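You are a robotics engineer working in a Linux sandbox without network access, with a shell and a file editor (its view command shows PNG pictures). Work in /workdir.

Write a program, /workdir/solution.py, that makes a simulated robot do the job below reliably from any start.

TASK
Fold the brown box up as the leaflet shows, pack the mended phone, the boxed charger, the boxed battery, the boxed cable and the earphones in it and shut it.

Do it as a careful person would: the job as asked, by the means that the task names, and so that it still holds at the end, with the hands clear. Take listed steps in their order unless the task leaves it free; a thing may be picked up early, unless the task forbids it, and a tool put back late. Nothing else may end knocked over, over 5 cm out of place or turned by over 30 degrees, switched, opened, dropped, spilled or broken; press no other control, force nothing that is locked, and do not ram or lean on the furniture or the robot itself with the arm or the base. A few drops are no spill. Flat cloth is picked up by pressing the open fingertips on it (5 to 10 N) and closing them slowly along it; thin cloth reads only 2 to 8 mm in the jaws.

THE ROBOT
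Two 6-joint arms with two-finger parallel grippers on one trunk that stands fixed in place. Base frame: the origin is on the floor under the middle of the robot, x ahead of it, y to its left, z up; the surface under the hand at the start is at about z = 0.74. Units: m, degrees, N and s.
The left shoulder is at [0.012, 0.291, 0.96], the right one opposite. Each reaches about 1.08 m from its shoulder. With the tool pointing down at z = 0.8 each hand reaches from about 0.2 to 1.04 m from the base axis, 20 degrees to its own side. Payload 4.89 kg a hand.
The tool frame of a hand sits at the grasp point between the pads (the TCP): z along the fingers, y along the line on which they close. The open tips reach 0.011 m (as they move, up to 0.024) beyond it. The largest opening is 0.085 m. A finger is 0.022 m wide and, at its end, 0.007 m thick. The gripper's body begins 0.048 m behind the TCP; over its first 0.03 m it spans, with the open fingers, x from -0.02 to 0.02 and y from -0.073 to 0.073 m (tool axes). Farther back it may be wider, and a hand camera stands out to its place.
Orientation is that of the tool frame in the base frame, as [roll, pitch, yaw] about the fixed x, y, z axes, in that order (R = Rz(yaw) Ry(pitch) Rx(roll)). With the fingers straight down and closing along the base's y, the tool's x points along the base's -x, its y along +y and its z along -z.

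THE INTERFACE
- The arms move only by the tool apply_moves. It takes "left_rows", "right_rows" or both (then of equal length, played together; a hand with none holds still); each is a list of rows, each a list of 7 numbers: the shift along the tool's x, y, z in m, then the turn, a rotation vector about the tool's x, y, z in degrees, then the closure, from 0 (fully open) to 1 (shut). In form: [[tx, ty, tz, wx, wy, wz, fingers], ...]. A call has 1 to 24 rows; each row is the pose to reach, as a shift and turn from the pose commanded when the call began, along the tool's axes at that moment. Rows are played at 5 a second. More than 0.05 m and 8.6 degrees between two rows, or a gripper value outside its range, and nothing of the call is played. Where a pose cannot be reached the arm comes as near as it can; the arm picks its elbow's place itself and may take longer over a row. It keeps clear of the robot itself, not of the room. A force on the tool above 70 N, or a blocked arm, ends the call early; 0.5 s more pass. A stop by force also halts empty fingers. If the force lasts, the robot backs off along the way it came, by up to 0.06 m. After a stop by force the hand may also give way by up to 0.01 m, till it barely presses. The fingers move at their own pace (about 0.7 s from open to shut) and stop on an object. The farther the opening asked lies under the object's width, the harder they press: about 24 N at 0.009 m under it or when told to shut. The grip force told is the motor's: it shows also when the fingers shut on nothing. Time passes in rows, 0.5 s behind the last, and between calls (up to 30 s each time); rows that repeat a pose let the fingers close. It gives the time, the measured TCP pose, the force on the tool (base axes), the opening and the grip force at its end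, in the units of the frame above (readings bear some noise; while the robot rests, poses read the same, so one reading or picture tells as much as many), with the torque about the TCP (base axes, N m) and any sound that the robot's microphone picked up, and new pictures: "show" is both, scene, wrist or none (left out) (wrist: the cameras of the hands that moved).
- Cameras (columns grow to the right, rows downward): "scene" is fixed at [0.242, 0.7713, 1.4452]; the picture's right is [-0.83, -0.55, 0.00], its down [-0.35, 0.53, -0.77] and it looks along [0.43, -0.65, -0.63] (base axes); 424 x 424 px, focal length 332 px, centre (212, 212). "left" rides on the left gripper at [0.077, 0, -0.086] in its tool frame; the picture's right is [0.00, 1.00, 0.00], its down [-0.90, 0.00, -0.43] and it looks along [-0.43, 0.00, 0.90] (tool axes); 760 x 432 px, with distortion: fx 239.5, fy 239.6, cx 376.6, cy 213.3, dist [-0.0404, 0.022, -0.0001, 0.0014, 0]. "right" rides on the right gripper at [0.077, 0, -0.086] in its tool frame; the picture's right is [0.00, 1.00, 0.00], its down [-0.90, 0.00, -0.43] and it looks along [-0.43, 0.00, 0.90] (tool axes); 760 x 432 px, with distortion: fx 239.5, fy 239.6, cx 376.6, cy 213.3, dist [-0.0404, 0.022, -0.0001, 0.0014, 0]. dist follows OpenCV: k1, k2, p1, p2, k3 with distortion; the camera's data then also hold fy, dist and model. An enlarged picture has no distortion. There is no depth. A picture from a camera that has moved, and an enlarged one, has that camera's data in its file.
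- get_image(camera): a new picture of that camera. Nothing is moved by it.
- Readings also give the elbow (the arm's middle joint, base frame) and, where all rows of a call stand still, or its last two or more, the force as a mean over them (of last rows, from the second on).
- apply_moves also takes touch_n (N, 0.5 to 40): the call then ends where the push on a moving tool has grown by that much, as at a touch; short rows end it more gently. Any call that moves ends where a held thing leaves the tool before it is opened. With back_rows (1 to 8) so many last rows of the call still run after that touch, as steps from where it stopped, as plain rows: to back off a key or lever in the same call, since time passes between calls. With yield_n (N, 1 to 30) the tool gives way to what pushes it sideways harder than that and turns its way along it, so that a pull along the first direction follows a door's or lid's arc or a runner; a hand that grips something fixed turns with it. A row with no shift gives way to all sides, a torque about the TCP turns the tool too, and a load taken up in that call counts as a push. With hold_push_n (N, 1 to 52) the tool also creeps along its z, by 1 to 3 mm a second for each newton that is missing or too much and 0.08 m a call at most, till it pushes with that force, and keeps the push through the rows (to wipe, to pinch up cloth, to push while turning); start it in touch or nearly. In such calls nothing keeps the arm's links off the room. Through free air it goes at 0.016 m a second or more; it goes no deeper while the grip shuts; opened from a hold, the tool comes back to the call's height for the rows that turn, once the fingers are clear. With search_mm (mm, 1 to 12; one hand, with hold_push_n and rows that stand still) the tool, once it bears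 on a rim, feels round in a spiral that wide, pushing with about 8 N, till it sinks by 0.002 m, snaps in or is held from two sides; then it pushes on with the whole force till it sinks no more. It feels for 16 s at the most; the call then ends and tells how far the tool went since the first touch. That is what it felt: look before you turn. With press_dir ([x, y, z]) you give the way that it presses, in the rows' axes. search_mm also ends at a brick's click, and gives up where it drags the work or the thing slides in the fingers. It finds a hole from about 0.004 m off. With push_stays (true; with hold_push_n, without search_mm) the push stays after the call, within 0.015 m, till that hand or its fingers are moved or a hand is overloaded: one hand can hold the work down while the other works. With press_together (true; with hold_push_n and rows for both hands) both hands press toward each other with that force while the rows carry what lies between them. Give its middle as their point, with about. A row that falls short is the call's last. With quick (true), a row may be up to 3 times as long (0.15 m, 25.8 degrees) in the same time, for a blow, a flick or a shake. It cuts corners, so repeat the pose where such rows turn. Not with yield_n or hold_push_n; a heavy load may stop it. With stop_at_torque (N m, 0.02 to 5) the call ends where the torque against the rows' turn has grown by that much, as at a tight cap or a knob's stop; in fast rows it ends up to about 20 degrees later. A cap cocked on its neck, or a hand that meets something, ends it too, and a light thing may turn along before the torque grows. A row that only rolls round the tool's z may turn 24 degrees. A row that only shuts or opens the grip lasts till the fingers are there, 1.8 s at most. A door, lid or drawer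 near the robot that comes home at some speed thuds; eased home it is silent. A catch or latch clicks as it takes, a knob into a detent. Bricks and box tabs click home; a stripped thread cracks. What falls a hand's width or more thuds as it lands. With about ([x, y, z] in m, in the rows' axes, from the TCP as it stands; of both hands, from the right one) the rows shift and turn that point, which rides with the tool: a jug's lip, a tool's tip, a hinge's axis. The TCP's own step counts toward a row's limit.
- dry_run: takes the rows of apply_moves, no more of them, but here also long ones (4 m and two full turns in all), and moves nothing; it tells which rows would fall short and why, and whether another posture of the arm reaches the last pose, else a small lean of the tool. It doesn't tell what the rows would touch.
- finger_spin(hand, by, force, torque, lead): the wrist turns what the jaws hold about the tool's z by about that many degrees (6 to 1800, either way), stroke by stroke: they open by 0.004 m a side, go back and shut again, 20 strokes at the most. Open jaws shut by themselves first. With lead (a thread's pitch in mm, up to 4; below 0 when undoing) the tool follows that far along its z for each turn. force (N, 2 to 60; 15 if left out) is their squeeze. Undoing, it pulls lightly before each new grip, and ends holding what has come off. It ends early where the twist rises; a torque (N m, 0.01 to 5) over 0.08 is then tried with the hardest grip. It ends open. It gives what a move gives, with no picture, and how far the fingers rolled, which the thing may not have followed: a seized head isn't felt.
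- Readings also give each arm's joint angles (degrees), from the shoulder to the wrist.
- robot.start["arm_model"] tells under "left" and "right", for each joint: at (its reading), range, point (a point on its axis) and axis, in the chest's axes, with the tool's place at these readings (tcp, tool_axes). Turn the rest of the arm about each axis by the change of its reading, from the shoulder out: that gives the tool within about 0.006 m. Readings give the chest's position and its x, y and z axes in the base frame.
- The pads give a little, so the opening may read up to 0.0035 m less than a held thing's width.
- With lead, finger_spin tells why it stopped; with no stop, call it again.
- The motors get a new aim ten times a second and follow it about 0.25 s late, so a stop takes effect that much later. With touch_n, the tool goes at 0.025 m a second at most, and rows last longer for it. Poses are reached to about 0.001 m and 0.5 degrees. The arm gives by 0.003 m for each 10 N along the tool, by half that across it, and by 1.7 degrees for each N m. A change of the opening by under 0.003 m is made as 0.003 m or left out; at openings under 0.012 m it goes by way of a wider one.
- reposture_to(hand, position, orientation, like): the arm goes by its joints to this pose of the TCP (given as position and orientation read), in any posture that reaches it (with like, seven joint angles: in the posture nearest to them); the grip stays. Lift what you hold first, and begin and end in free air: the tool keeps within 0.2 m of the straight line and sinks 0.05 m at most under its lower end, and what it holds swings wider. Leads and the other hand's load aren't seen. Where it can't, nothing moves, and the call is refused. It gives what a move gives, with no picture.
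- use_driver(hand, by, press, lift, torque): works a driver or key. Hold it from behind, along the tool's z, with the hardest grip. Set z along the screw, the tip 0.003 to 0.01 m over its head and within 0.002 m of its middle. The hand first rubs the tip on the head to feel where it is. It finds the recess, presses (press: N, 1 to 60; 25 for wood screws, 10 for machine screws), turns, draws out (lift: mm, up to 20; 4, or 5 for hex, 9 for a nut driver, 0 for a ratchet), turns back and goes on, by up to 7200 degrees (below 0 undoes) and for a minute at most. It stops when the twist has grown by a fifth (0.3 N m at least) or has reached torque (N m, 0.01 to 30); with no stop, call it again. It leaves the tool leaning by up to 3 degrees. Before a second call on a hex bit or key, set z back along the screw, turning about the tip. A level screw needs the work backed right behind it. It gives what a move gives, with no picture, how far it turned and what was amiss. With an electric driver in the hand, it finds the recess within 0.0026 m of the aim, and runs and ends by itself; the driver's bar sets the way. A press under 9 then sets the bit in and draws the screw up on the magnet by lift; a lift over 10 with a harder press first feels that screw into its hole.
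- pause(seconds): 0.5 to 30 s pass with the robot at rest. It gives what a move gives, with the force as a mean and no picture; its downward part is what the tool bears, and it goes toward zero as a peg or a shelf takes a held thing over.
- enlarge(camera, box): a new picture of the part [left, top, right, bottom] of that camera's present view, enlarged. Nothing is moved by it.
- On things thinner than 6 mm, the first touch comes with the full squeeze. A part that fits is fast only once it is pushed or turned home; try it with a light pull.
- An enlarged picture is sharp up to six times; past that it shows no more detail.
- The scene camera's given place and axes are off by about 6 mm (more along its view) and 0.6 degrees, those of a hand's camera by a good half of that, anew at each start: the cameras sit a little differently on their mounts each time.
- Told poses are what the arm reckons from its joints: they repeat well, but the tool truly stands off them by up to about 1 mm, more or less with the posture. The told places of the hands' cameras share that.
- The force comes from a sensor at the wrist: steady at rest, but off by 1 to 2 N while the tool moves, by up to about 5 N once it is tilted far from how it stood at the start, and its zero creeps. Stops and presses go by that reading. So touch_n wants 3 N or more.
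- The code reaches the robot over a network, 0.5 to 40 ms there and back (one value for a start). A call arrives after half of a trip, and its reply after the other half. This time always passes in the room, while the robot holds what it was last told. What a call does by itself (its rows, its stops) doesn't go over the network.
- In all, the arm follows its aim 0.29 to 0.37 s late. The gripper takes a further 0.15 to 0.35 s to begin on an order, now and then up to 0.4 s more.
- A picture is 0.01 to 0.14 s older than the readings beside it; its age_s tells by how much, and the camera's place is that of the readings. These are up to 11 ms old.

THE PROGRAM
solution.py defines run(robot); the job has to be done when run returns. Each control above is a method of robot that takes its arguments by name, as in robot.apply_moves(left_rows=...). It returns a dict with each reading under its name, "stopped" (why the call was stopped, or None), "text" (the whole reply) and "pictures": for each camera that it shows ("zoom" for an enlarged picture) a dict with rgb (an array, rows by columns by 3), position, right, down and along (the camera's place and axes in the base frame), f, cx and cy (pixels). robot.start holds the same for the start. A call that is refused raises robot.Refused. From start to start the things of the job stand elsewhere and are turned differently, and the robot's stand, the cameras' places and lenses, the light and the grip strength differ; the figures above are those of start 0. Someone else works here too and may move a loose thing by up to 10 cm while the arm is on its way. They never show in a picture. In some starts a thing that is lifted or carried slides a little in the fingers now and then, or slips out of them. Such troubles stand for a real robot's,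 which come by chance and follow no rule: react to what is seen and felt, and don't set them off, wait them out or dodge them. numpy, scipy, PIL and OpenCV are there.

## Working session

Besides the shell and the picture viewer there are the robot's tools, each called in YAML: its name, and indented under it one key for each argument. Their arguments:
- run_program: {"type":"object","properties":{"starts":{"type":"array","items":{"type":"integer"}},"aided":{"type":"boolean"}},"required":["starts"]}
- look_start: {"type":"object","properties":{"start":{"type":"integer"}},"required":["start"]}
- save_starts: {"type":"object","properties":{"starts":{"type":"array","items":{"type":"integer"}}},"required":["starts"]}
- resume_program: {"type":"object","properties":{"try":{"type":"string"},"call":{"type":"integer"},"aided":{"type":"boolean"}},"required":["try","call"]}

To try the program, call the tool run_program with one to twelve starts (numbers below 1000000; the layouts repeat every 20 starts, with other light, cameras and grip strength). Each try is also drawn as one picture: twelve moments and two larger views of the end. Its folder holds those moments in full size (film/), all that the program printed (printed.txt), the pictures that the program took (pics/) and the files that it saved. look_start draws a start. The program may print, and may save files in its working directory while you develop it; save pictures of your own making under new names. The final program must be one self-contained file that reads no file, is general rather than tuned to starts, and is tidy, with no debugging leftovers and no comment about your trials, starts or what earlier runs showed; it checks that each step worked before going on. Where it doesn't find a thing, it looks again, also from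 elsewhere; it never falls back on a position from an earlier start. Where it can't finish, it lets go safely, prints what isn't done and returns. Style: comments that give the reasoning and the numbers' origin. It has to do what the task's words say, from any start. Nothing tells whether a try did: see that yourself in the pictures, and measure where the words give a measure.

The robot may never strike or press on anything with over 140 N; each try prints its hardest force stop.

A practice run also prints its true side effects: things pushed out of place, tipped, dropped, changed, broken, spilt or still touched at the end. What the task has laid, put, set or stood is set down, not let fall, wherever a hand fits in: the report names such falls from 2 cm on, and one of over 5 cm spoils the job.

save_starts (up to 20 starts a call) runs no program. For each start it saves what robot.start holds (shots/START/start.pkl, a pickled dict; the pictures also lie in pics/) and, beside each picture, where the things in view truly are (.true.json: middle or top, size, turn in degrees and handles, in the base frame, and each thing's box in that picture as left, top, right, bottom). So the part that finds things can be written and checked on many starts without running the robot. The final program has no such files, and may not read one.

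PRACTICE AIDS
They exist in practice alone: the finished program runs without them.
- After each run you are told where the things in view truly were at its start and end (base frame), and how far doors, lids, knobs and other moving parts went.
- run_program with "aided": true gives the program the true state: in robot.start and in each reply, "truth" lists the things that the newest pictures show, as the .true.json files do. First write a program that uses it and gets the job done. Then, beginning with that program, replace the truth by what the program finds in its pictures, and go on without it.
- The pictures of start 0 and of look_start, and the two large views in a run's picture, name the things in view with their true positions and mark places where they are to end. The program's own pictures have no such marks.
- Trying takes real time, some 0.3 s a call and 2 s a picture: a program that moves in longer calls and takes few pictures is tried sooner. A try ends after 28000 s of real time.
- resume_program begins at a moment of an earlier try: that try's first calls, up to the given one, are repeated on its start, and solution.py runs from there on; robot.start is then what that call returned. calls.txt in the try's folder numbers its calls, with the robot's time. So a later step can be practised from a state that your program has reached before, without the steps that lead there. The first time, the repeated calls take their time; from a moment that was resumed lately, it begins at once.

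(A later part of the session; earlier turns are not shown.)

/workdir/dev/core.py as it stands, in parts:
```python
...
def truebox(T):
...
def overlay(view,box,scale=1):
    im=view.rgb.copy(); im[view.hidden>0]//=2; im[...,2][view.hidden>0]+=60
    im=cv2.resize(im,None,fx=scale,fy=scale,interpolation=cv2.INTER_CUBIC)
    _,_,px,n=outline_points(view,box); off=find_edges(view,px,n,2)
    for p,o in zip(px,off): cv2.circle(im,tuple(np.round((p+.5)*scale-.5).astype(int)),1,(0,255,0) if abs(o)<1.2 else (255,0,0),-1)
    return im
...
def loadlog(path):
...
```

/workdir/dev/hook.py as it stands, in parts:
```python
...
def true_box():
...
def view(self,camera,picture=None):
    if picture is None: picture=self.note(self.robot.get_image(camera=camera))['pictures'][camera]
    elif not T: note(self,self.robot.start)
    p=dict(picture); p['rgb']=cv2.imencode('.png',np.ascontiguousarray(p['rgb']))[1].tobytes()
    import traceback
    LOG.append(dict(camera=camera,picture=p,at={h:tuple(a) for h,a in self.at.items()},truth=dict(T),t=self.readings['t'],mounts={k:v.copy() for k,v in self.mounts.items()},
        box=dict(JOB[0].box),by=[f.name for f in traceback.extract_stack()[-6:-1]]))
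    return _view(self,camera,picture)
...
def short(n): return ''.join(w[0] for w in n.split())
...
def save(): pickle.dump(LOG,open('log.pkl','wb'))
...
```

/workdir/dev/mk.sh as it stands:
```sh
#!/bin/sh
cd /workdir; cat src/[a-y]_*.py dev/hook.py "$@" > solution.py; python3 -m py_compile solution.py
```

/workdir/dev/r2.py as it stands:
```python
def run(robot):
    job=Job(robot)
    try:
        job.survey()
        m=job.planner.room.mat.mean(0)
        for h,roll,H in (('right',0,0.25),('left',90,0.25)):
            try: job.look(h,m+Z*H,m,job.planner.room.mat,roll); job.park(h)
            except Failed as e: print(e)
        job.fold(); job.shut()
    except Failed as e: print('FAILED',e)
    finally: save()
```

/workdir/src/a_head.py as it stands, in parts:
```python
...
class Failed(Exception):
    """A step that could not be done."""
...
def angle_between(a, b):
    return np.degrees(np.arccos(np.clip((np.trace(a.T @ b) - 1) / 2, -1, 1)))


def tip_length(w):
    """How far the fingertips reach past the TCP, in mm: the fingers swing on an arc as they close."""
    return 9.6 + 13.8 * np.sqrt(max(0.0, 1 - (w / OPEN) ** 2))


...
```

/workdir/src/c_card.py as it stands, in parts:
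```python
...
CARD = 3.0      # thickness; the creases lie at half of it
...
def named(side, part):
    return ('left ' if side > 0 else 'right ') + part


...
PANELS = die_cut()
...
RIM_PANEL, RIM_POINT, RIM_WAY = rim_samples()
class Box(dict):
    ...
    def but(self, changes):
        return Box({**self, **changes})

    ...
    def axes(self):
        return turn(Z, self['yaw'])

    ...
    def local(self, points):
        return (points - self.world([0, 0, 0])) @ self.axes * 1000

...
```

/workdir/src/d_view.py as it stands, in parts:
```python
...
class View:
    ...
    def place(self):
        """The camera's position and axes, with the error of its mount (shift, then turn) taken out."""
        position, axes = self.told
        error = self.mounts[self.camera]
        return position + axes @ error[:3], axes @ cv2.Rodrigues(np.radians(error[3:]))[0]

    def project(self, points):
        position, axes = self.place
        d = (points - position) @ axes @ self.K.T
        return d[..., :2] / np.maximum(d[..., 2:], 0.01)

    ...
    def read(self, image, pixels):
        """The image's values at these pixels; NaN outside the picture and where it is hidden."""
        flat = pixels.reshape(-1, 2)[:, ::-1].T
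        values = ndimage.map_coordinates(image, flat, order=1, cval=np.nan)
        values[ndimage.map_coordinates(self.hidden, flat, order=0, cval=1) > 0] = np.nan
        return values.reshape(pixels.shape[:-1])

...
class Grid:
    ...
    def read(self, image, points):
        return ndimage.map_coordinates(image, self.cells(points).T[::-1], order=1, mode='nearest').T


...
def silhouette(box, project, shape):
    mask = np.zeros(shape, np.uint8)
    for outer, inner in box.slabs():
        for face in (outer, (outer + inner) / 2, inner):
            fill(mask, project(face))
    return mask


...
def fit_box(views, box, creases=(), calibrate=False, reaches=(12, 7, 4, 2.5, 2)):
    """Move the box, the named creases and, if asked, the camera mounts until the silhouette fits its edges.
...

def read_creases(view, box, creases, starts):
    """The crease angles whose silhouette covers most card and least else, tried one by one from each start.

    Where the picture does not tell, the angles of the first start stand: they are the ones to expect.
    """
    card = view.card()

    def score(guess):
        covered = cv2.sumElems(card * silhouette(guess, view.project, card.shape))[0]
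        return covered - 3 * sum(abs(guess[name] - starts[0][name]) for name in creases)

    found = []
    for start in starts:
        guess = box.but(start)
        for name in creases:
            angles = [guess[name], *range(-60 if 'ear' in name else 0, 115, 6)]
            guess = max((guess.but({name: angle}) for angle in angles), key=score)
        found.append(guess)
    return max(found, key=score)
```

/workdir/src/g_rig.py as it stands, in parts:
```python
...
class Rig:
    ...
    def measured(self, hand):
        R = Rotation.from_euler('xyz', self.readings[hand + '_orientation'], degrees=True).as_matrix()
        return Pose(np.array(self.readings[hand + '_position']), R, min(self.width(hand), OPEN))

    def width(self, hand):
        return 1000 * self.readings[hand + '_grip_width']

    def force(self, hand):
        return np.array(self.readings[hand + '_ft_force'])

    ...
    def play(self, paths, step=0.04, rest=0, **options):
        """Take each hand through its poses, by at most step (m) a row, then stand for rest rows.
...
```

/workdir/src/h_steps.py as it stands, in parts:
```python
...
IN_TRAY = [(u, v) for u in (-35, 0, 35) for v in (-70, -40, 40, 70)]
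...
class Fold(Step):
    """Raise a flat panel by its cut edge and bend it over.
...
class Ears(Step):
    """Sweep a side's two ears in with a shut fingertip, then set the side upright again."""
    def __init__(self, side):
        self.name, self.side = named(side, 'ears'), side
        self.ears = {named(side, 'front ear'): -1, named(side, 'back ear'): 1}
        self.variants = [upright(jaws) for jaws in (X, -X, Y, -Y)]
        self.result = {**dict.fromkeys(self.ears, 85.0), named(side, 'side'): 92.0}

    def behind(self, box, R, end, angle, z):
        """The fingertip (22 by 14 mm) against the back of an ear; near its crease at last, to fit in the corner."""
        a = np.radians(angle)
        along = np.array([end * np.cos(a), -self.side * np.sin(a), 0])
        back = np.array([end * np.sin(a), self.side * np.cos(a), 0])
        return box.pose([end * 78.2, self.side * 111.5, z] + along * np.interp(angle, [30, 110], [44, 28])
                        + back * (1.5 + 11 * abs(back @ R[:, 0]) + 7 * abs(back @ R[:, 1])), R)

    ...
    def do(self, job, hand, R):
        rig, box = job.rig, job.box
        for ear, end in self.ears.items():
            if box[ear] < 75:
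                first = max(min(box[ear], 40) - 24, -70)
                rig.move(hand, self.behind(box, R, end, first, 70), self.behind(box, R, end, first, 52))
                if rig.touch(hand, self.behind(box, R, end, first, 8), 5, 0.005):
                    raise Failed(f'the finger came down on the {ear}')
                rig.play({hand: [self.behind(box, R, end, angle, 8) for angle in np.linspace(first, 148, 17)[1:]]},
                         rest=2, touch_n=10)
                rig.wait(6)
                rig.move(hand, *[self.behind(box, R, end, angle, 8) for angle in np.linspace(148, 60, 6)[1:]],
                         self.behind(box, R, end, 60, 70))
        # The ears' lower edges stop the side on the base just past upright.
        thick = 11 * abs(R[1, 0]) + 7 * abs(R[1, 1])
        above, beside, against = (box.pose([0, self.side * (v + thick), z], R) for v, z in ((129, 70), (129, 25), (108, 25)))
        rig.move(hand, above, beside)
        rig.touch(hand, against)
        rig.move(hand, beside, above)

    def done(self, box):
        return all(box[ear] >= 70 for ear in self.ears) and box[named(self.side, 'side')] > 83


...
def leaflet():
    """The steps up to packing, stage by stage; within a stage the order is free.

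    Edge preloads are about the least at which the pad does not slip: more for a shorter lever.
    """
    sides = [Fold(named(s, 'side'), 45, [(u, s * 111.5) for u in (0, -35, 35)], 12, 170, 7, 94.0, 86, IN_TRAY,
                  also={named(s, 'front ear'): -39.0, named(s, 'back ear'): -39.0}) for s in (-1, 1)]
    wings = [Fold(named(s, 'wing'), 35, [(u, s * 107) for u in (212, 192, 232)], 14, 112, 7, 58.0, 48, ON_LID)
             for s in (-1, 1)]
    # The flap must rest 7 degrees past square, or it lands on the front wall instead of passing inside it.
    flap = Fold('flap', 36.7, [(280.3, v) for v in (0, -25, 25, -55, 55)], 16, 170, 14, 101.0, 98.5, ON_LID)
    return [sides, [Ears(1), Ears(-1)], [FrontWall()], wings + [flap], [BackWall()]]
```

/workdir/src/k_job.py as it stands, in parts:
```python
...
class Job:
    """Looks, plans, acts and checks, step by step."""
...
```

View /workdir/pics/t.png

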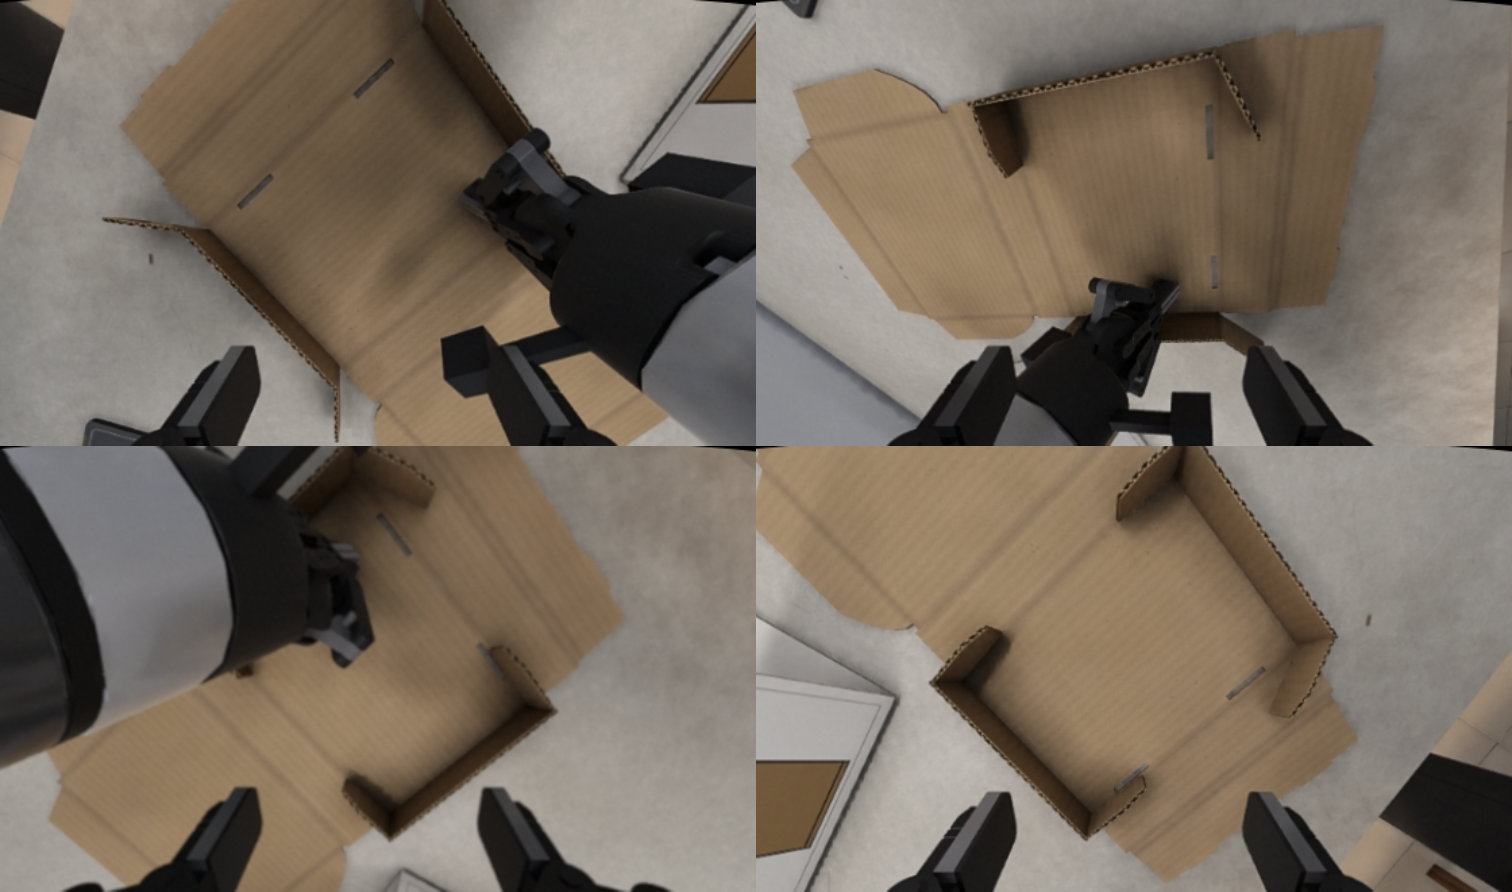

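```bash
cd /workdir; sed -n 82,97p runs/047_start0/calls.txt | tr '\n' ';'; grep "stop 217" runs/047_start0/printed.txt; grep -n "lift\|fw" dev/e[1-9].py dev/e1[0-4].py | cut -c1-240 | head; ls runs/047_start0/film
```

```text
82 196.2 s apply_moves;83 199.5 s apply_moves;84 201.0 s apply_moves;85 204.3 s apply_moves;86 207.2 s apply_moves;87 207.2 s get_image;88 209.1 s apply_moves;89 210.2 s apply_moves;90 212.6 s apply_moves;91 217.4 s apply_moves;92 224.0 s pause;93 226.2 s apply_moves;94 228.2 s apply_moves;95 230.7 s apply_moves;96 237.6 s apply_moves;97 244.2 s pause;   stop 217.4 stopped in row 11 (right hand): the force on the tool changed by as much as was asked; the commanded pose now lies on the row's line, as far along as 
dev/e1.py:16:    R,side=b.lift(h,hinge,out,96,rz(90)@DOWN,to=36,n=9); b.ang('lift',['scene'],['fw','wt','iw'])
dev/e1.py:18:    b.move(right=pt(105,52),v=0.01); b.sync(h); b.ang('rel',['scene'],['fw','wt','iw'])
dev/e2.py:6:    def A(t,pic=None): b.ang(f'{t} {np.round(b.L(b.pos(h)))} {np.round(b.Q.T@b.F(h),1)} w{b.last[h+"_grip_width"]*1000:.1f}',['scene',h],['fw','wt','iw','ls','rs','lfe','rfe'],pic)
dev/e3.py:6:    def A(t,pic=None): b.ang(f'{t} {np.round(b.L(b.pos(h)))} {np.round(b.Q.T@b.F(h),1)} w{b.last[h+"_grip_width"]*1000:.1f}',[h],['fw','wt','iw','ls','rs'],pic)
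dev/e6.py:10:    R,side=b.lift(h,hinge,out,L,rz(90)@DOWN,to=30,n=5); b.say('lift'); b.ang('lift',['scene',h],N)
00_0s.png
01_27s.png
02_59s.png
03_78s.png
04_107s.png
05_142s.png
06_191s.png
07_238s.png
08_299s.png
09_379s.png
10_497s.png
11_599s.png
```

```bash
cd /workdir; cat >> dev/hook.py <<'E'
def resume(robot,cams=('scene','left','right')):
    job=Job(robot)
    for c in cams: job.rig.view(c)
    for t in T.values(): t['stamp']=0
    job.box=true_box(); return job
def say(job,hand,tag,keys=(),pic=True):
    rig=job.rig
    if pic: rig.view(hand)
    tb=true_box(); m=rig.measured(hand); tip=job.box.local(m.p+m.R[:,2]*tip_length(m.w)/1000)
    print(tag,'tip',tip.round(1),'F',(rig.force(hand)@job.box.axes).round(1),f'w{rig.width(hand):.1f}',' '.join(f'{short(k)}={tb[k]:.1f}' for k in keys))
E
cat > dev/x1.py <<'E'
def run(robot):
    job=resume(robot); rig=job.rig; st=Ears(-1); h='right'; R=job.box.axes.T@rig.at[h].R; print(R.round(2))
    R=min(st.variants,key=lambda v:angle_between(v,R)); K=['right side','right front ear']
    say(job,h,'start',K)
    for a in (-30,0,15,30,45,55,65,75,85,100,120,148):
        s=rig.play({h:[st.behind(job.box,R,-1,a,8)]},0.005,touch_n=25); say(job,h,f'{a} {bool(s)}',K)
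E
dev/mk.sh dev/x1.py
```

```text
(no output)
```

resume_program:
  try: "047_start0"
  call: 90
  aided: true

```text
start 0: the program ran to its end; ended at 229 s after 28 calls; force stops 0; side effects: parcel is still touched; parcel right front ear is still touched; picture: runs/048_start0/film.png
truly, at the start (base frame, m): brown box middle [0.643, 0.075, 0.741], turned -108.0 degrees; mended phone middle [0.765, -0.308, 0.754], turned 103.0 degrees; brown box inside top [0.645, 0.075, 0.743], turned -108.0 degrees; boxed charger middle [0.681, -0.349, 0.758], turned 96.0 degrees; boxed battery middle [0.662, -0.245, 0.754], turned 105.0 degrees; boxed cable middle [0.593, -0.365, 0.755], turned 102.0 degrees; earphones middle [0.574, -0.262, 0.755], turned 94.0 degrees; brown box front wall middle [0.544, 0.108, 0.741], turned to -0.0 degrees (shut 90.0, open 0.0); brown box wall top middle [0.52, 0.116, 0.741], turned to -0.0 degrees (shut 90.0, open 0.0); brown box inner wall middle [0.495, 0.124, 0.741], turned to -0.0 degrees (shut 90.0, open 0.0); brown box right front ear middle [0.5, -0.019, 0.741], turned to -0.0 degrees (shut 90.0, open 0.0); brown box left front ear middle [0.584, 0.236, 0.741], turned to -0.0 degrees (shut 90.0, open 0.0); brown box right side middle [0.601, -0.052, 0.741], turned to 0.0 degrees (shut 90.0, open 0.0); brown box left side middle [0.685, 0.203, 0.741], turned to 0.0 degrees (shut 90.0, open 0.0); brown box back wall middle [0.742, 0.043, 0.741], turned to -0.0 degrees (shut 90.0, open 0.0); brown box right back ear middle [0.7, -0.084, 0.741], turned to 0.0 degrees (shut 90.0, open 0.0)
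truly, at the end (base frame, m): brown box middle [0.661, 0.075, 0.741], turned -102.0 degrees; brown box inside top [0.663, 0.075, 0.743], turned -102.0 degrees; boxed cable middle [0.593, -0.365, 0.755], turned 102.0 degrees; earphones middle [0.574, -0.262, 0.755], turned 94.0 degrees; brown box right front ear middle [0.57, 0.01, 0.763], turned to 94.1 degrees (shut 90.0, open 0.0); brown box left side middle [0.683, 0.183, 0.764], turned to 93.7 degrees (shut 90.0, open 0.0); brown box front wall middle [0.559, 0.096, 0.742], turned to 0.0 degrees (shut 90.0, open 0.0); brown box wall top middle [0.534, 0.102, 0.742], turned to 0.0 degrees (shut 90.0, open 0.0); brown box left front ear middle [0.59, 0.222, 0.765], turned to -41.4 degrees (shut 90.0, open 0.0); brown box right side middle [0.639, -0.033, 0.764], turned to 92.3 degrees (shut 90.0, open 0.0); brown box inner wall middle [0.509, 0.107, 0.742], turned to -0.0 degrees (shut 90.0, open 0.0); brown box left back ear middle [0.782, 0.18, 0.765], turned to -40.4 degrees (shut 90.0, open 0.0); brown box back wall middle [0.763, 0.054, 0.742], turned to 0.0 degrees (shut 90.0, open 0.0); brown box right back ear middle [0.731, -0.069, 0.765], turned to -41.5 degrees (shut 90.0, open 0.0); brown box left lid wing middle [0.888, 0.156, 0.742], turned to 0.0 degrees (shut 90.0, open 0.0); brown box lid middle [0.86, 0.034, 0.742], turned to -0.0 degrees (shut 90.0, open 0.0)
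truly, parts that move: brown box front wall turns from 90 (shut) to 0 (open) degrees: -0 at the start, -0 to -0 on the way, 0 at the end; brown box wall top turns from 90 (shut) to 0 (open) degrees: -0 at the start, -0 to -0 on the way, 0 at the end; brown box inner wall turns from 90 (shut) to 0 (open) degrees: -0 at the start, -0 to -0 on the way, -0 at the end; brown box right front ear turns from 90 (shut) to 0 (open) degrees: -0 at the start, -75.1 to 94.1 on the way, 94.1 at the end; brown box left front ear turns from 90 (shut) to 0 (open) degrees: -0 at the start, -75 to -0 on the way, -41.4 at the end; brown box right side turns from 90 (shut) to 0 (open) degrees: 0 at the start, 0 to 159.6 on the way, 92.3 at the end; brown box left side turns from 90 (shut) to 0 (open) degrees: 0 at the start, 0 to 159.6 on the way, 93.7 at the end; brown box back wall turns from 90 (shut) to 0 (open) degrees: -0 at the start, -0 to 0.1 on the way, 0 at the end
[[-0.01 -1.    0.01]
 [-1.    0.01 -0.  ]
 [ 0.   -0.01 -1.  ]]
start tip [ -84.8 -157.6    6.4] F [ 0.4  0.  -0.1] w0.0 rs=93.9 rfe=-41.6
-30 False tip [-108.6 -145.6    8.1] F [ 0.8 -0.6 -0.6] w0.0 rs=93.9 rfe=-31.2
0 False tip [-122.  -123.8    8.3] F [ 0.8 -0.8 -0.5] w0.0 rs=93.6 rfe=-0.2
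15 False tip [-124.4 -113.7    8. ] F [ 0.4 -0.1 -0.1] w0.0 rs=93.6 rfe=13.6
30 False tip [-123.4 -101.8    8.6] F [ 0.8 -1.1 -0.3] w0.0 rs=93.6 rfe=29.1
45 False tip [-117.2  -92.7    8.2] F [-0.1 -1.1 -0.1] w0.0 rs=92.7 rfe=45.6
55 False tip [-112.   -87.9    8.3] F [-1.3 -3.3 -0.5] w0.0 rs=92.3 rfe=57.0
65 False tip [-105.2  -83.3    7.6] F [-0.6 -1.1 -0.1] w0.0 rs=92.1 rfe=70.1
75 False tip [-97.6 -80.8   8.6] F [-0.6  0.3  0.5] w0.0 rs=91.7 rfe=82.5
85 False tip [-91.4 -79.5   8.2] F [-3.1 -1.4 -0.1] w0.0 rs=92.1 rfe=94.0
100 False tip [-85.4 -80.2   8.3] F [-6.5 -1.3  1.9] w0.0 rs=92.2 rfe=94.0
120 False tip [-78.3 -80.7   8.1] F [-7.4  0.2  1.7] w0.0 rs=92.4 rfe=94.1
148 False tip [-64.9 -83.7   8.5] F [-9.   0.3  3.3] w0.0 rs=92.3 rfe=94.1
```

```bash
cd /workdir; python3 - <<'E'
p='/workdir/src/d_view.py'; s=open(p).read()
a=s.index('def read_creases')
s=s[:a]+'''def read_creases(view, box, creases, starts):
    """The crease angles whose silhouette covers most card and least else, tried one by one from each start.

    An ear that is folded in stands on card and adds nothing to the silhouette; it is known by the dark flutes
    of its cut edge. Where the picture does not tell, the angles of the first start stand: the ones to expect.
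    """
    card = view.card()
    dark = 1 - view.light / cv2.morphologyEx(view.light, cv2.MORPH_CLOSE, np.ones((7, 7), np.uint8))
    flutes = cv2.GaussianBlur(np.minimum(dark, 0.3), (0, 0), 1.3) * (view.brown > np.median(view.brown[card > 0]) - 0.15)
    ears = np.isin(RIM_PANEL, [k for k, name in enumerate(PANELS) if name in creases and 'ear' in name])
    tops = ears & (abs(RIM_POINT[:, 1]) > 144) & (abs(RIM_POINT[:, 0]) > 86)

    def score(guess):
        covered = cv2.sumElems(card * silhouette(guess, view.project, card.shape))[0]
        edges = view.read(flutes, view.project(guess.place(RIM_PANEL[tops], RIM_POINT[tops] + Z * CARD / 2)))
        return covered + 400 * np.nansum(edges) - 3 * sum(abs(guess[name] - starts[0][name]) for name in creases)

    found = []
    for start in starts:
        guess = box.but(start)
        for name in creases:
            angles = [guess[name], *(range(-60, 115, 3) if 'ear' in name else range(0, 115, 5))]
            guess = max((guess.but({name: angle}) for angle in angles), key=score)
        found.append(guess)
    return max(found, key=score)


'''
open(p,'w').write(s)
p='/workdir/src/h_steps.py'; s=open(p).read()
s=s.replace('''                rig.play({hand: [self.behind(box, R, end, angle, 8) for angle in np.linspace(first, 148, 17)[1:]]},
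                         rest=2, touch_n=10)
''','''                if rig.play({hand: [self.behind(box, R, end, angle, 8) for angle in np.linspace(first, 148, 17)[1:]]},
                            rest=2, touch_n=8):
                    raise Failed(f'the {ear} caught on something')
''')
s=s.replace('''    sides = [Fold(named(s, 'side'), 45, [(u, s * 111.5) for u in (0, -35, 35)], 12, 170, 7, 94.0, 86, IN_TRAY,
                  also={named(s, 'front ear'): -39.0, named(s, 'back ear'): -39.0}) for s in (-1, 1)]''','''    # The sides must rest a little short of upright, or their ears scrape over the base and catch in its slots.
    sides = [Fold(named(s, 'side'), 45, [(u, s * 111.5) for u in (0, -35, 35)], 12, 170, 2.3, 88.0, 80, IN_TRAY,
                  also={named(s, 'front ear'): -39.0, named(s, 'back ear'): -39.0}) for s in (-1, 1)]''')
s=s.replace("self.result = {**dict.fromkeys(self.ears, 85.0), named(side, 'side'): 92.0}","self.result = {named(side, 'side'): 89.0, **dict.fromkeys(self.ears, 86.0)}")
s=s.replace("return all(box[ear] >= 70 for ear in self.ears) and box[named(self.side, 'side')] > 83","return all(box[ear] >= 75 for ear in self.ears)")
open(p,'w').write(s)
E
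cat > dev/t12.py <<'E'
exec(open('/workdir/dev/core.py').read())
L,arms=loadlog('runs/047_start0'); st=leaflet()
for i,step in ((18,st[0][1]),(20,st[0][0]),(22,st[1][1]),(24,st[1][0]),(26,st[2][0]),(28,st[2][0])):
    e=L[i]; v=e['view']; box=e['box']; states=[step.result,*step.mishaps,{n:box[n] for n in step.result}]; t=time.time()
    for _ in range(2):
        box=read_creases(v,box,list(step.result),states); box,q=fit_box([v],box,list(step.result))
    tb=truebox(e['truth']); print(i,round(q,2),{k:(round(box[k]),round(tb[k])) for k in step.result},round(time.time()-t,1))
E
python3 dev/t12.py
```

```text
18 0.95 {'left side': (96, 94), 'left front ear': (-41, -42), 'left back ear': (-43, -42)} 1.3
20 0.88 {'right side': (95, 94), 'right front ear': (-44, 0), 'right back ear': (-43, -42)} 1.3
22 0.94 {'right side': (92, 92), 'right front ear': (63, 62), 'right back ear': (93, 88)} 1.3
24 0.94 {'left side': (95, 92), 'left front ear': (88, 88), 'left back ear': (101, 84)} 1.3
26 0.99 {'front wall': (2, 0), 'wall top': (-2, 0), 'inner wall': (-1, 0), 'left side': (95, 92), 'left front ear': (87, 88), 'right side': (85, 85), 'right front ear': (61, 62)} 4.4
28 0.99 {'front wall': (2, 0), 'wall top': (-2, 0), 'inner wall': (-1, 0), 'left side': (94, 92), 'left front ear': (85, 88), 'right side': (84, 85), 'right front ear': (60, 62)} 4.4
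```

```bash
cd /workdir; dev/mk.sh dev/r2.py
```

```text
(no output)
```

run_program:
  starts: [0]
  aided: true

```text
start 0: the program ran to its end; ended at 743 s after 280 calls; force stops 0; side effects: parcel lid is still touched; picture: runs/049_start0/film.png
truly, at the start (base frame, m): brown box middle [0.643, 0.075, 0.741], turned -108.0 degrees; mended phone middle [0.765, -0.308, 0.754], turned 103.0 degrees; brown box inside top [0.645, 0.075, 0.743], turned -108.0 degrees; boxed charger middle [0.681, -0.349, 0.758], turned 96.0 degrees; boxed battery middle [0.662, -0.245, 0.754], turned 105.0 degrees; boxed cable middle [0.593, -0.365, 0.755], turned 102.0 degrees; earphones middle [0.574, -0.262, 0.755], turned 94.0 degrees; brown box front wall middle [0.544, 0.108, 0.741], turned to -0.0 degrees (shut 90.0, open 0.0); brown box wall top middle [0.52, 0.116, 0.741], turned to -0.0 degrees (shut 90.0, open 0.0); brown box inner wall middle [0.495, 0.124, 0.741], turned to -0.0 degrees (shut 90.0, open 0.0); brown box right front ear middle [0.5, -0.019, 0.741], turned to -0.0 degrees (shut 90.0, open 0.0); brown box left front ear middle [0.584, 0.236, 0.741], turned to -0.0 degrees (shut 90.0, open 0.0); brown box right side middle [0.601, -0.052, 0.741], turned to 0.0 degrees (shut 90.0, open 0.0); brown box left side middle [0.685, 0.203, 0.741], turned to 0.0 degrees (shut 90.0, open 0.0); brown box back wall middle [0.742, 0.043, 0.741], turned to -0.0 degrees (shut 90.0, open 0.0); brown box right back ear middle [0.7, -0.084, 0.741], turned to 0.0 degrees (shut 90.0, open 0.0)
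truly, at the end (base frame, m): brown box middle [0.614, 0.063, 0.742], turned -113.0 degrees; mended phone middle [0.765, -0.308, 0.754], turned 103.0 degrees; brown box inside top [0.616, 0.062, 0.743], turned -113.0 degrees; boxed charger middle [0.681, -0.349, 0.758], turned 96.0 degrees; boxed battery middle [0.662, -0.245, 0.754], turned 105.0 degrees; boxed cable middle [0.593, -0.365, 0.755], turned 102.0 degrees; earphones middle [0.574, -0.262, 0.755], turned 94.0 degrees; brown box left lid wing middle [0.852, 0.098, 0.742], turned to 0.3 degrees (shut 90.0, open 0.0); brown box left back ear middle [0.754, 0.143, 0.763], turned to -36.5 degrees (shut 90.0, open 0.0); brown box lid middle [0.802, -0.015, 0.741], turned to 0.1 degrees (shut 90.0, open 0.0); brown box back wall middle [0.711, 0.023, 0.741], turned to -0.1 degrees (shut 90.0, open 0.0); brown box left side middle [0.657, 0.166, 0.764], turned to 87.8 degrees (shut 90.0, open 0.0); brown box lid flap middle [0.889, -0.052, 0.744], turned to 6.7 degrees (shut 90.0, open 0.0); brown box right back ear middle [0.654, -0.048, 0.765], turned to 86.9 degrees (shut 90.0, open 0.0); brown box right lid wing middle [0.76, -0.124, 0.756], turned to 57.5 degrees (shut 90.0, open 0.0); brown box left front ear middle [0.572, 0.171, 0.765], turned to 85.0 degrees (shut 90.0, open 0.0)
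truly, parts that move: brown box front wall turns from 90 (shut) to 0 (open) degrees: -0 at the start, -0 to 0.1 on the way, 0.1 at the end; brown box wall top turns from 90 (shut) to 0 (open) degrees: -0 at the start, -0.2 to -0 on the way, -0.2 at the end; brown box inner wall turns from 90 (shut) to 0 (open) degrees: -0 at the start, -0 to 0.1 on the way, 0.1 at the end; brown box right front ear turns from 90 (shut) to 0 (open) degrees: -0 at the start, -74.7 to 145.8 on the way, 85.5 at the end; brown box left front ear turns from 90 (shut) to 0 (open) degrees: -0 at the start, -73.4 to 145 on the way, 85 at the end; brown box right side turns from 90 (shut) to 0 (open) degrees: 0 at the start, 0 to 159.7 on the way, 88.4 at the end; brown box left side turns from 90 (shut) to 0 (open) degrees: 0 at the start, 0 to 159.3 on the way, 87.8 at the end; brown box back wall turns from 90 (shut) to 0 (open) degrees: -0 at the start, -0.2 to 0.1 on the way, -0.1 at the end
58 survey front [1. 0.] 0.388 wall -0.591 tall 2641 err=[0.4, 0.2],-0.4 
78 left side by left score 30 pin (35, -70) 25
125   after l err=[1.5, -1.4],-0.2 ls=89/88 lfe=-37/-0 lbe=-39/-37
125 right side by right score 27 pin (35, 70) 25
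180   after r err=[0.1, -0.7],-0.5 rs=89/88 rfe=-39/-0 rbe=-38/-38
180 right ears by right score 36 pin (35, 70) 25
237   after r err=[0.4, 0.1],-0.6 rs=89/89 rfe=85/86 rbe=88/87
237 left ears by left score 6 pin (0, -40) 25
left ears: the left front ear caught on something
282   after l err=[1.2, -1.2],-0.2 ls=84/82 lfe=45/46 lbe=99/-37
282 left ears by left score 2 pin (0, -40) 25
330   after l err=[1.4, -1.1],-0.2 ls=90/88 lfe=84/85 lbe=100/-37
330 front wall by left score 32 pin (0, -40) 25
front wall: the front wall did not come up
361   after l err=[1.0, -1.3],-0.4 fw=5/0 wt=85/-0 iw=85/0 ls=89/88 lfe=83/85 lbe=100/-37 rs=89/88 rfe=85/86
361 front wall by right score 28 pin (35, 40) 25
front wall: the wall top was not under the finger
420   after r err=[0.5, -0.1],0.1 fw=4/0 wt=90/-0 iw=90/0 ls=90/88 lfe=83/85 lbe=100/-37 rs=88/88 rfe=81/86
420 front wall by right score 28 pin (35, 40) 25
front wall: the wall top was not under the finger
494   after r err=[-0.4, 0.1],-0.2 fw=95/0 wt=90/-0 iw=90/0 ls=91/88 lfe=84/85 lbe=100/-37 rs=89/88 rfe=82/86
494 right wing by right score 15 pin (160, 70) 25
552   after r err=[-0.5, 1.0],0.0 fw=95/0 wt=90/-0 iw=90/0 lbe=100/-37 rw=52/58
583 relocated [-40. -19.] -0 cpu 3 err=[0.4, 0.2],-0.3 fw=95/0 wt=90/-0 iw=90/0 lbe=100/-37
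583 flap by right score 24 pin (160, 70) 25
647   after r err=[1.0, 0.1],-0.1 fw=95/0 wt=90/-0 iw=90/0 f=57/7 lbe=100/-37
647 flap by right score 32 pin (160, 70) 25
679   after r err=[-0.3, 1.2],-0.4 fw=95/0 wt=90/-0 iw=90/0 f=73/7 lbe=100/-37
679 flap by right score 32 pin (160, 70) 25
710   after r err=[0.0, 1.0],-0.0 fw=95/0 wt=90/-0 iw=90/0 f=74/7 lbe=100/-37
710 flap by right score 32 pin (160, 70) 25
742   after r err=[-0.3, 1.0],-0.3 fw=95/0 wt=90/-0 iw=90/0 f=74/7 lbe=100/-36
FAILED the flap would not fold
```

```bash
cd /workdir; cat > dev/show.py <<'E'
exec(open('/workdir/dev/core.py').read())
L,arms=loadlog(sys.argv[1]); ims=[]
for t in sys.argv[2:]:
    i=min(range(len(L)),key=lambda i:abs(L[i]['t']-float(t))); e=L[i]; b=L[min(i+1,len(L)-1)]['box']
    im=overlay(e['view'],b); cv2.putText(im,f"{i} {e['t']} {e['camera']}",(5,20),0,0.6,(255,255,0),2); ims.append(im if im.shape[1]==760 else cv2.resize(im,(760,432)))
if len(ims)%2: ims.append(ims[0]*0)
Image.fromarray(np.vstack([np.hstack(ims[i:i+2]) for i in range(0,len(ims),2)])).save('pics/t.png')
E
python3 dev/show.py runs/049_start0 280 328 358 417 490 646
```

```text
(no output)
```

View /workdir/pics/t.png

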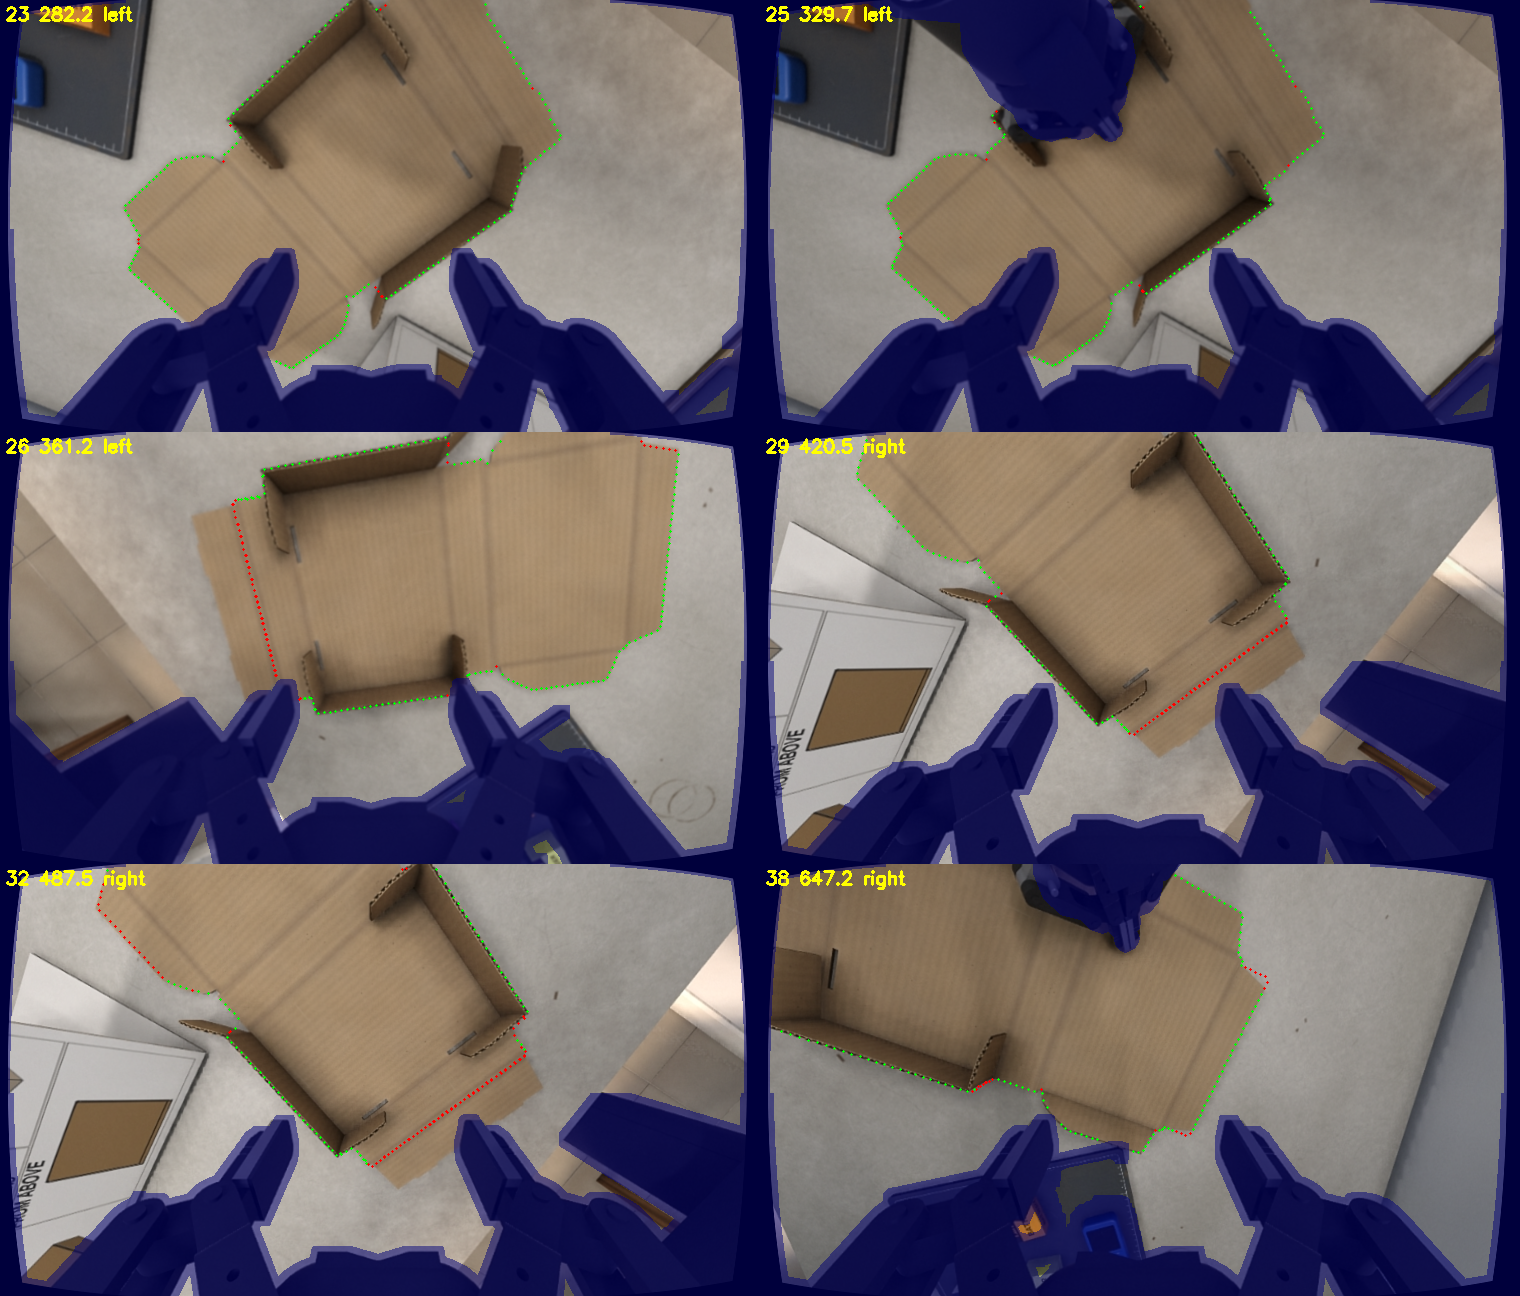

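```bash
cd /workdir; wc -l src/*.py dev/*.py; ls runs | tail -5; cat dev/mk.sh; cat dev/hook.py; cat dev/r2.py
```

```text
    69 src/a_head.py
    80 src/b_arm.py
   114 src/c_card.py
   231 src/d_view.py
   150 src/e_room.py
   125 src/g_rig.py
   336 src/h_steps.py
   233 src/i_plan.py
   271 src/k_job.py
    72 dev/core.py
    21 dev/e1.py
    15 dev/e10.py
    38 dev/e11.py
    47 dev/e12.py
    17 dev/e13.py
    18 dev/e14.py
    26 dev/e15.py
    14 dev/e16.py
    15 dev/e2.py
    17 dev/e3.py
    13 dev/e4.py
    11 dev/e5.py
    15 dev/e6.py
    17 dev/e7.py
    18 dev/e8.py
    23 dev/e9.py
    20 dev/geom.py
    65 dev/hook.py
    90 dev/lib.py
    28 dev/lib0.py
    12 dev/ortho.py
   113 dev/prim.py
    10 dev/r1.py
    11 dev/r2.py
    27 dev/s1.py
     7 dev/show.py
    12 dev/t1.py
     8 dev/t10.py
    14 dev/t11.py
     7 dev/t12.py
    20 dev/t2.py
    10 dev/t3.py
    13 dev/t4.py
     7 dev/t5.py
    14 dev/t6.py
     5 dev/t7.py
     5 dev/t8.py
    21 dev/t9.py
    20 dev/tops.py
     6 dev/x1.py
  2551 total
045_start8
046_start0
047_start0
048_start0
049_start0
#!/bin/sh
cd /workdir; cat src/[a-y]_*.py dev/hook.py "$@" > solution.py; python3 -m py_compile solution.py
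# ---- dev hook
import pickle, time as _t
LOG=[]; T={}
def true_box():
    b=T['brown box']; C=np.array(b['centre'][:2]); A=[];B=[]
    for n,t in T.items():
        k={'left side':(0,111.5),'right side':(0,-111.5),'front wall':(-81.5,0),'back wall':(81.5,0)}.get(n[10:])
        if k and 'pivot' in t and t['stamp']==b['stamp']: A.append(k); B.append(t['pivot'][:2])
    A=np.array(A+[(0,0)])/1000; B=np.array(B+[C]); a=A-A.mean(0); c=B-B.mean(0)
    th=np.degrees(np.arctan2((a[:,0]*c[:,1]-a[:,1]*c[:,0]).sum(),(a*c).sum())) if len(A)>2 else b['yaw']+90
    C=B.mean(0)-turn(Z,th)[:2,:2]@A.mean(0); box=Box.flat(C[0],C[1],th)
    for n,t in T.items():
        k=n[10:].replace('lid wing','wing').replace('lid flap','flap')
        if 'now' in t and k in PANELS: box[k]=t['now']
    return box
_note,_view=Rig.note,Rig.view
def note(self,reply):
    if reply.get('pictures'):
        for t in reply.get('truth') or []: T[t['name']]=dict(t,stamp=len(LOG))
    if reply.get('stopped') and 'as was asked' not in reply['stopped']: print('   stop',reply['t'],reply['stopped'][:150])
    return _note(self,reply)
def view(self,camera,picture=None):
    if picture is None: picture=self.note(self.robot.get_image(camera=camera))['pictures'][camera]
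    elif not T: note(self,self.robot.start)
    p=dict(picture); p['rgb']=cv2.imencode('.png',np.ascontiguousarray(p['rgb']))[1].tobytes()
    import traceback
    LOG.append(dict(camera=camera,picture=p,at={h:tuple(a) for h,a in self.at.items()},truth=dict(T),t=self.readings['t'],mounts={k:v.copy() for k,v in self.mounts.items()},
        box=dict(JOB[0].box),by=[f.name for f in traceback.extract_stack()[-6:-1]]))
    return _view(self,camera,picture)
Rig.note,Rig.view=note,view
JOB=[]; _init=Job.__init__
def init(self,robot): _init(self,robot); JOB.append(self)
Job.__init__=init
def short(n): return ''.join(w[0] for w in n.split())
def report(job,tag,keys=()):
    s=f"{job.rig.readings['t']:.0f} {tag}"
    if 'brown box' in T:
        tb=true_box(); b=job.box
        s+=f" err={np.round(tb.local(b.world([0,0,0]))[:2],1).tolist()},{wrap(b['yaw']-tb['yaw']):.1f} "+' '.join(f"{short(k)}={b[k]:.0f}/{tb[k]:.0f}" for k in PANELS if k in keys or abs(b[k]-tb[k])>6)
    else: s+=' '+' '.join(f"{short(k)}={job.box[k]:.0f}" for k in keys)
    print(s)
def save(): pickle.dump(LOG,open('log.pkl','wb'))
_inspect,_attempt,_reloc,_survey=Job.inspect,Job.attempt,Job.relocate,Job.survey
def inspect(self,hand,step,acted=False):
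    _inspect(self,hand,step,acted)
    if acted or VERBOSE: report(self,f"  {'after' if acted else 'before'} {hand[0]}",step.result if acted else ())
def attempt(self,step,plan):
    print(f"{self.rig.readings['t']:.0f} {step.name} by {plan.hand} score {plan.score*1000:.0f} pin {plan.pin[0]} {np.degrees(np.arccos(-plan.pin[1][2,2])):.0f}"); _attempt(self,step,plan)
def relocate(self,steps,later):
    b=self.box; t=_t.process_time(); _reloc(self,steps,later); report(self,f"relocated {np.round(1000*(self.box.world([68,0,0])-b.world([68,0,0])))[:2]} {self.box['yaw']-b['yaw']:.0f} cpu {_t.process_time()-t:.0f}")
def survey(self):
    _survey(self); R=self.planner.room; report(self,f"survey front {R.front[0][:2].round(2)} {R.front[1]:.3f} wall {R.wall[1]:.3f} tall {R.tall.n}")
    pickle.dump((self.rig.mounts,R.front,R.wall,R.mat,R.tall.data.astype('f4'),np.packbits(R.free<0),R.grid.corner),open('room.pkl','wb'))
Job.inspect,Job.attempt,Job.relocate,Job.survey=inspect,attempt,relocate,survey
VERBOSE=0
def resume(robot,cams=('scene','left','right')):
    job=Job(robot)
    for c in cams: job.rig.view(c)
    for t in T.values(): t['stamp']=0
    job.box=true_box(); return job
def say(job,hand,tag,keys=(),pic=True):
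    rig=job.rig
    if pic: rig.view(hand)
    tb=true_box(); m=rig.measured(hand); tip=job.box.local(m.p+m.R[:,2]*tip_length(m.w)/1000)
    print(tag,'tip',tip.round(1),'F',(rig.force(hand)@job.box.axes).round(1),f'w{rig.width(hand):.1f}',' '.join(f'{short(k)}={tb[k]:.1f}' for k in keys))
def run(robot):
    job=Job(robot)
    try:
        job.survey()
        m=job.planner.room.mat.mean(0)
        for h,roll,H in (('right',0,0.25),('left',90,0.25)):
            try: job.look(h,m+Z*H,m,job.planner.room.mat,roll); job.park(h)
            except Failed as e: print(e)
        job.fold(); job.shut()
    except Failed as e: print('FAILED',e)
    finally: save()
```

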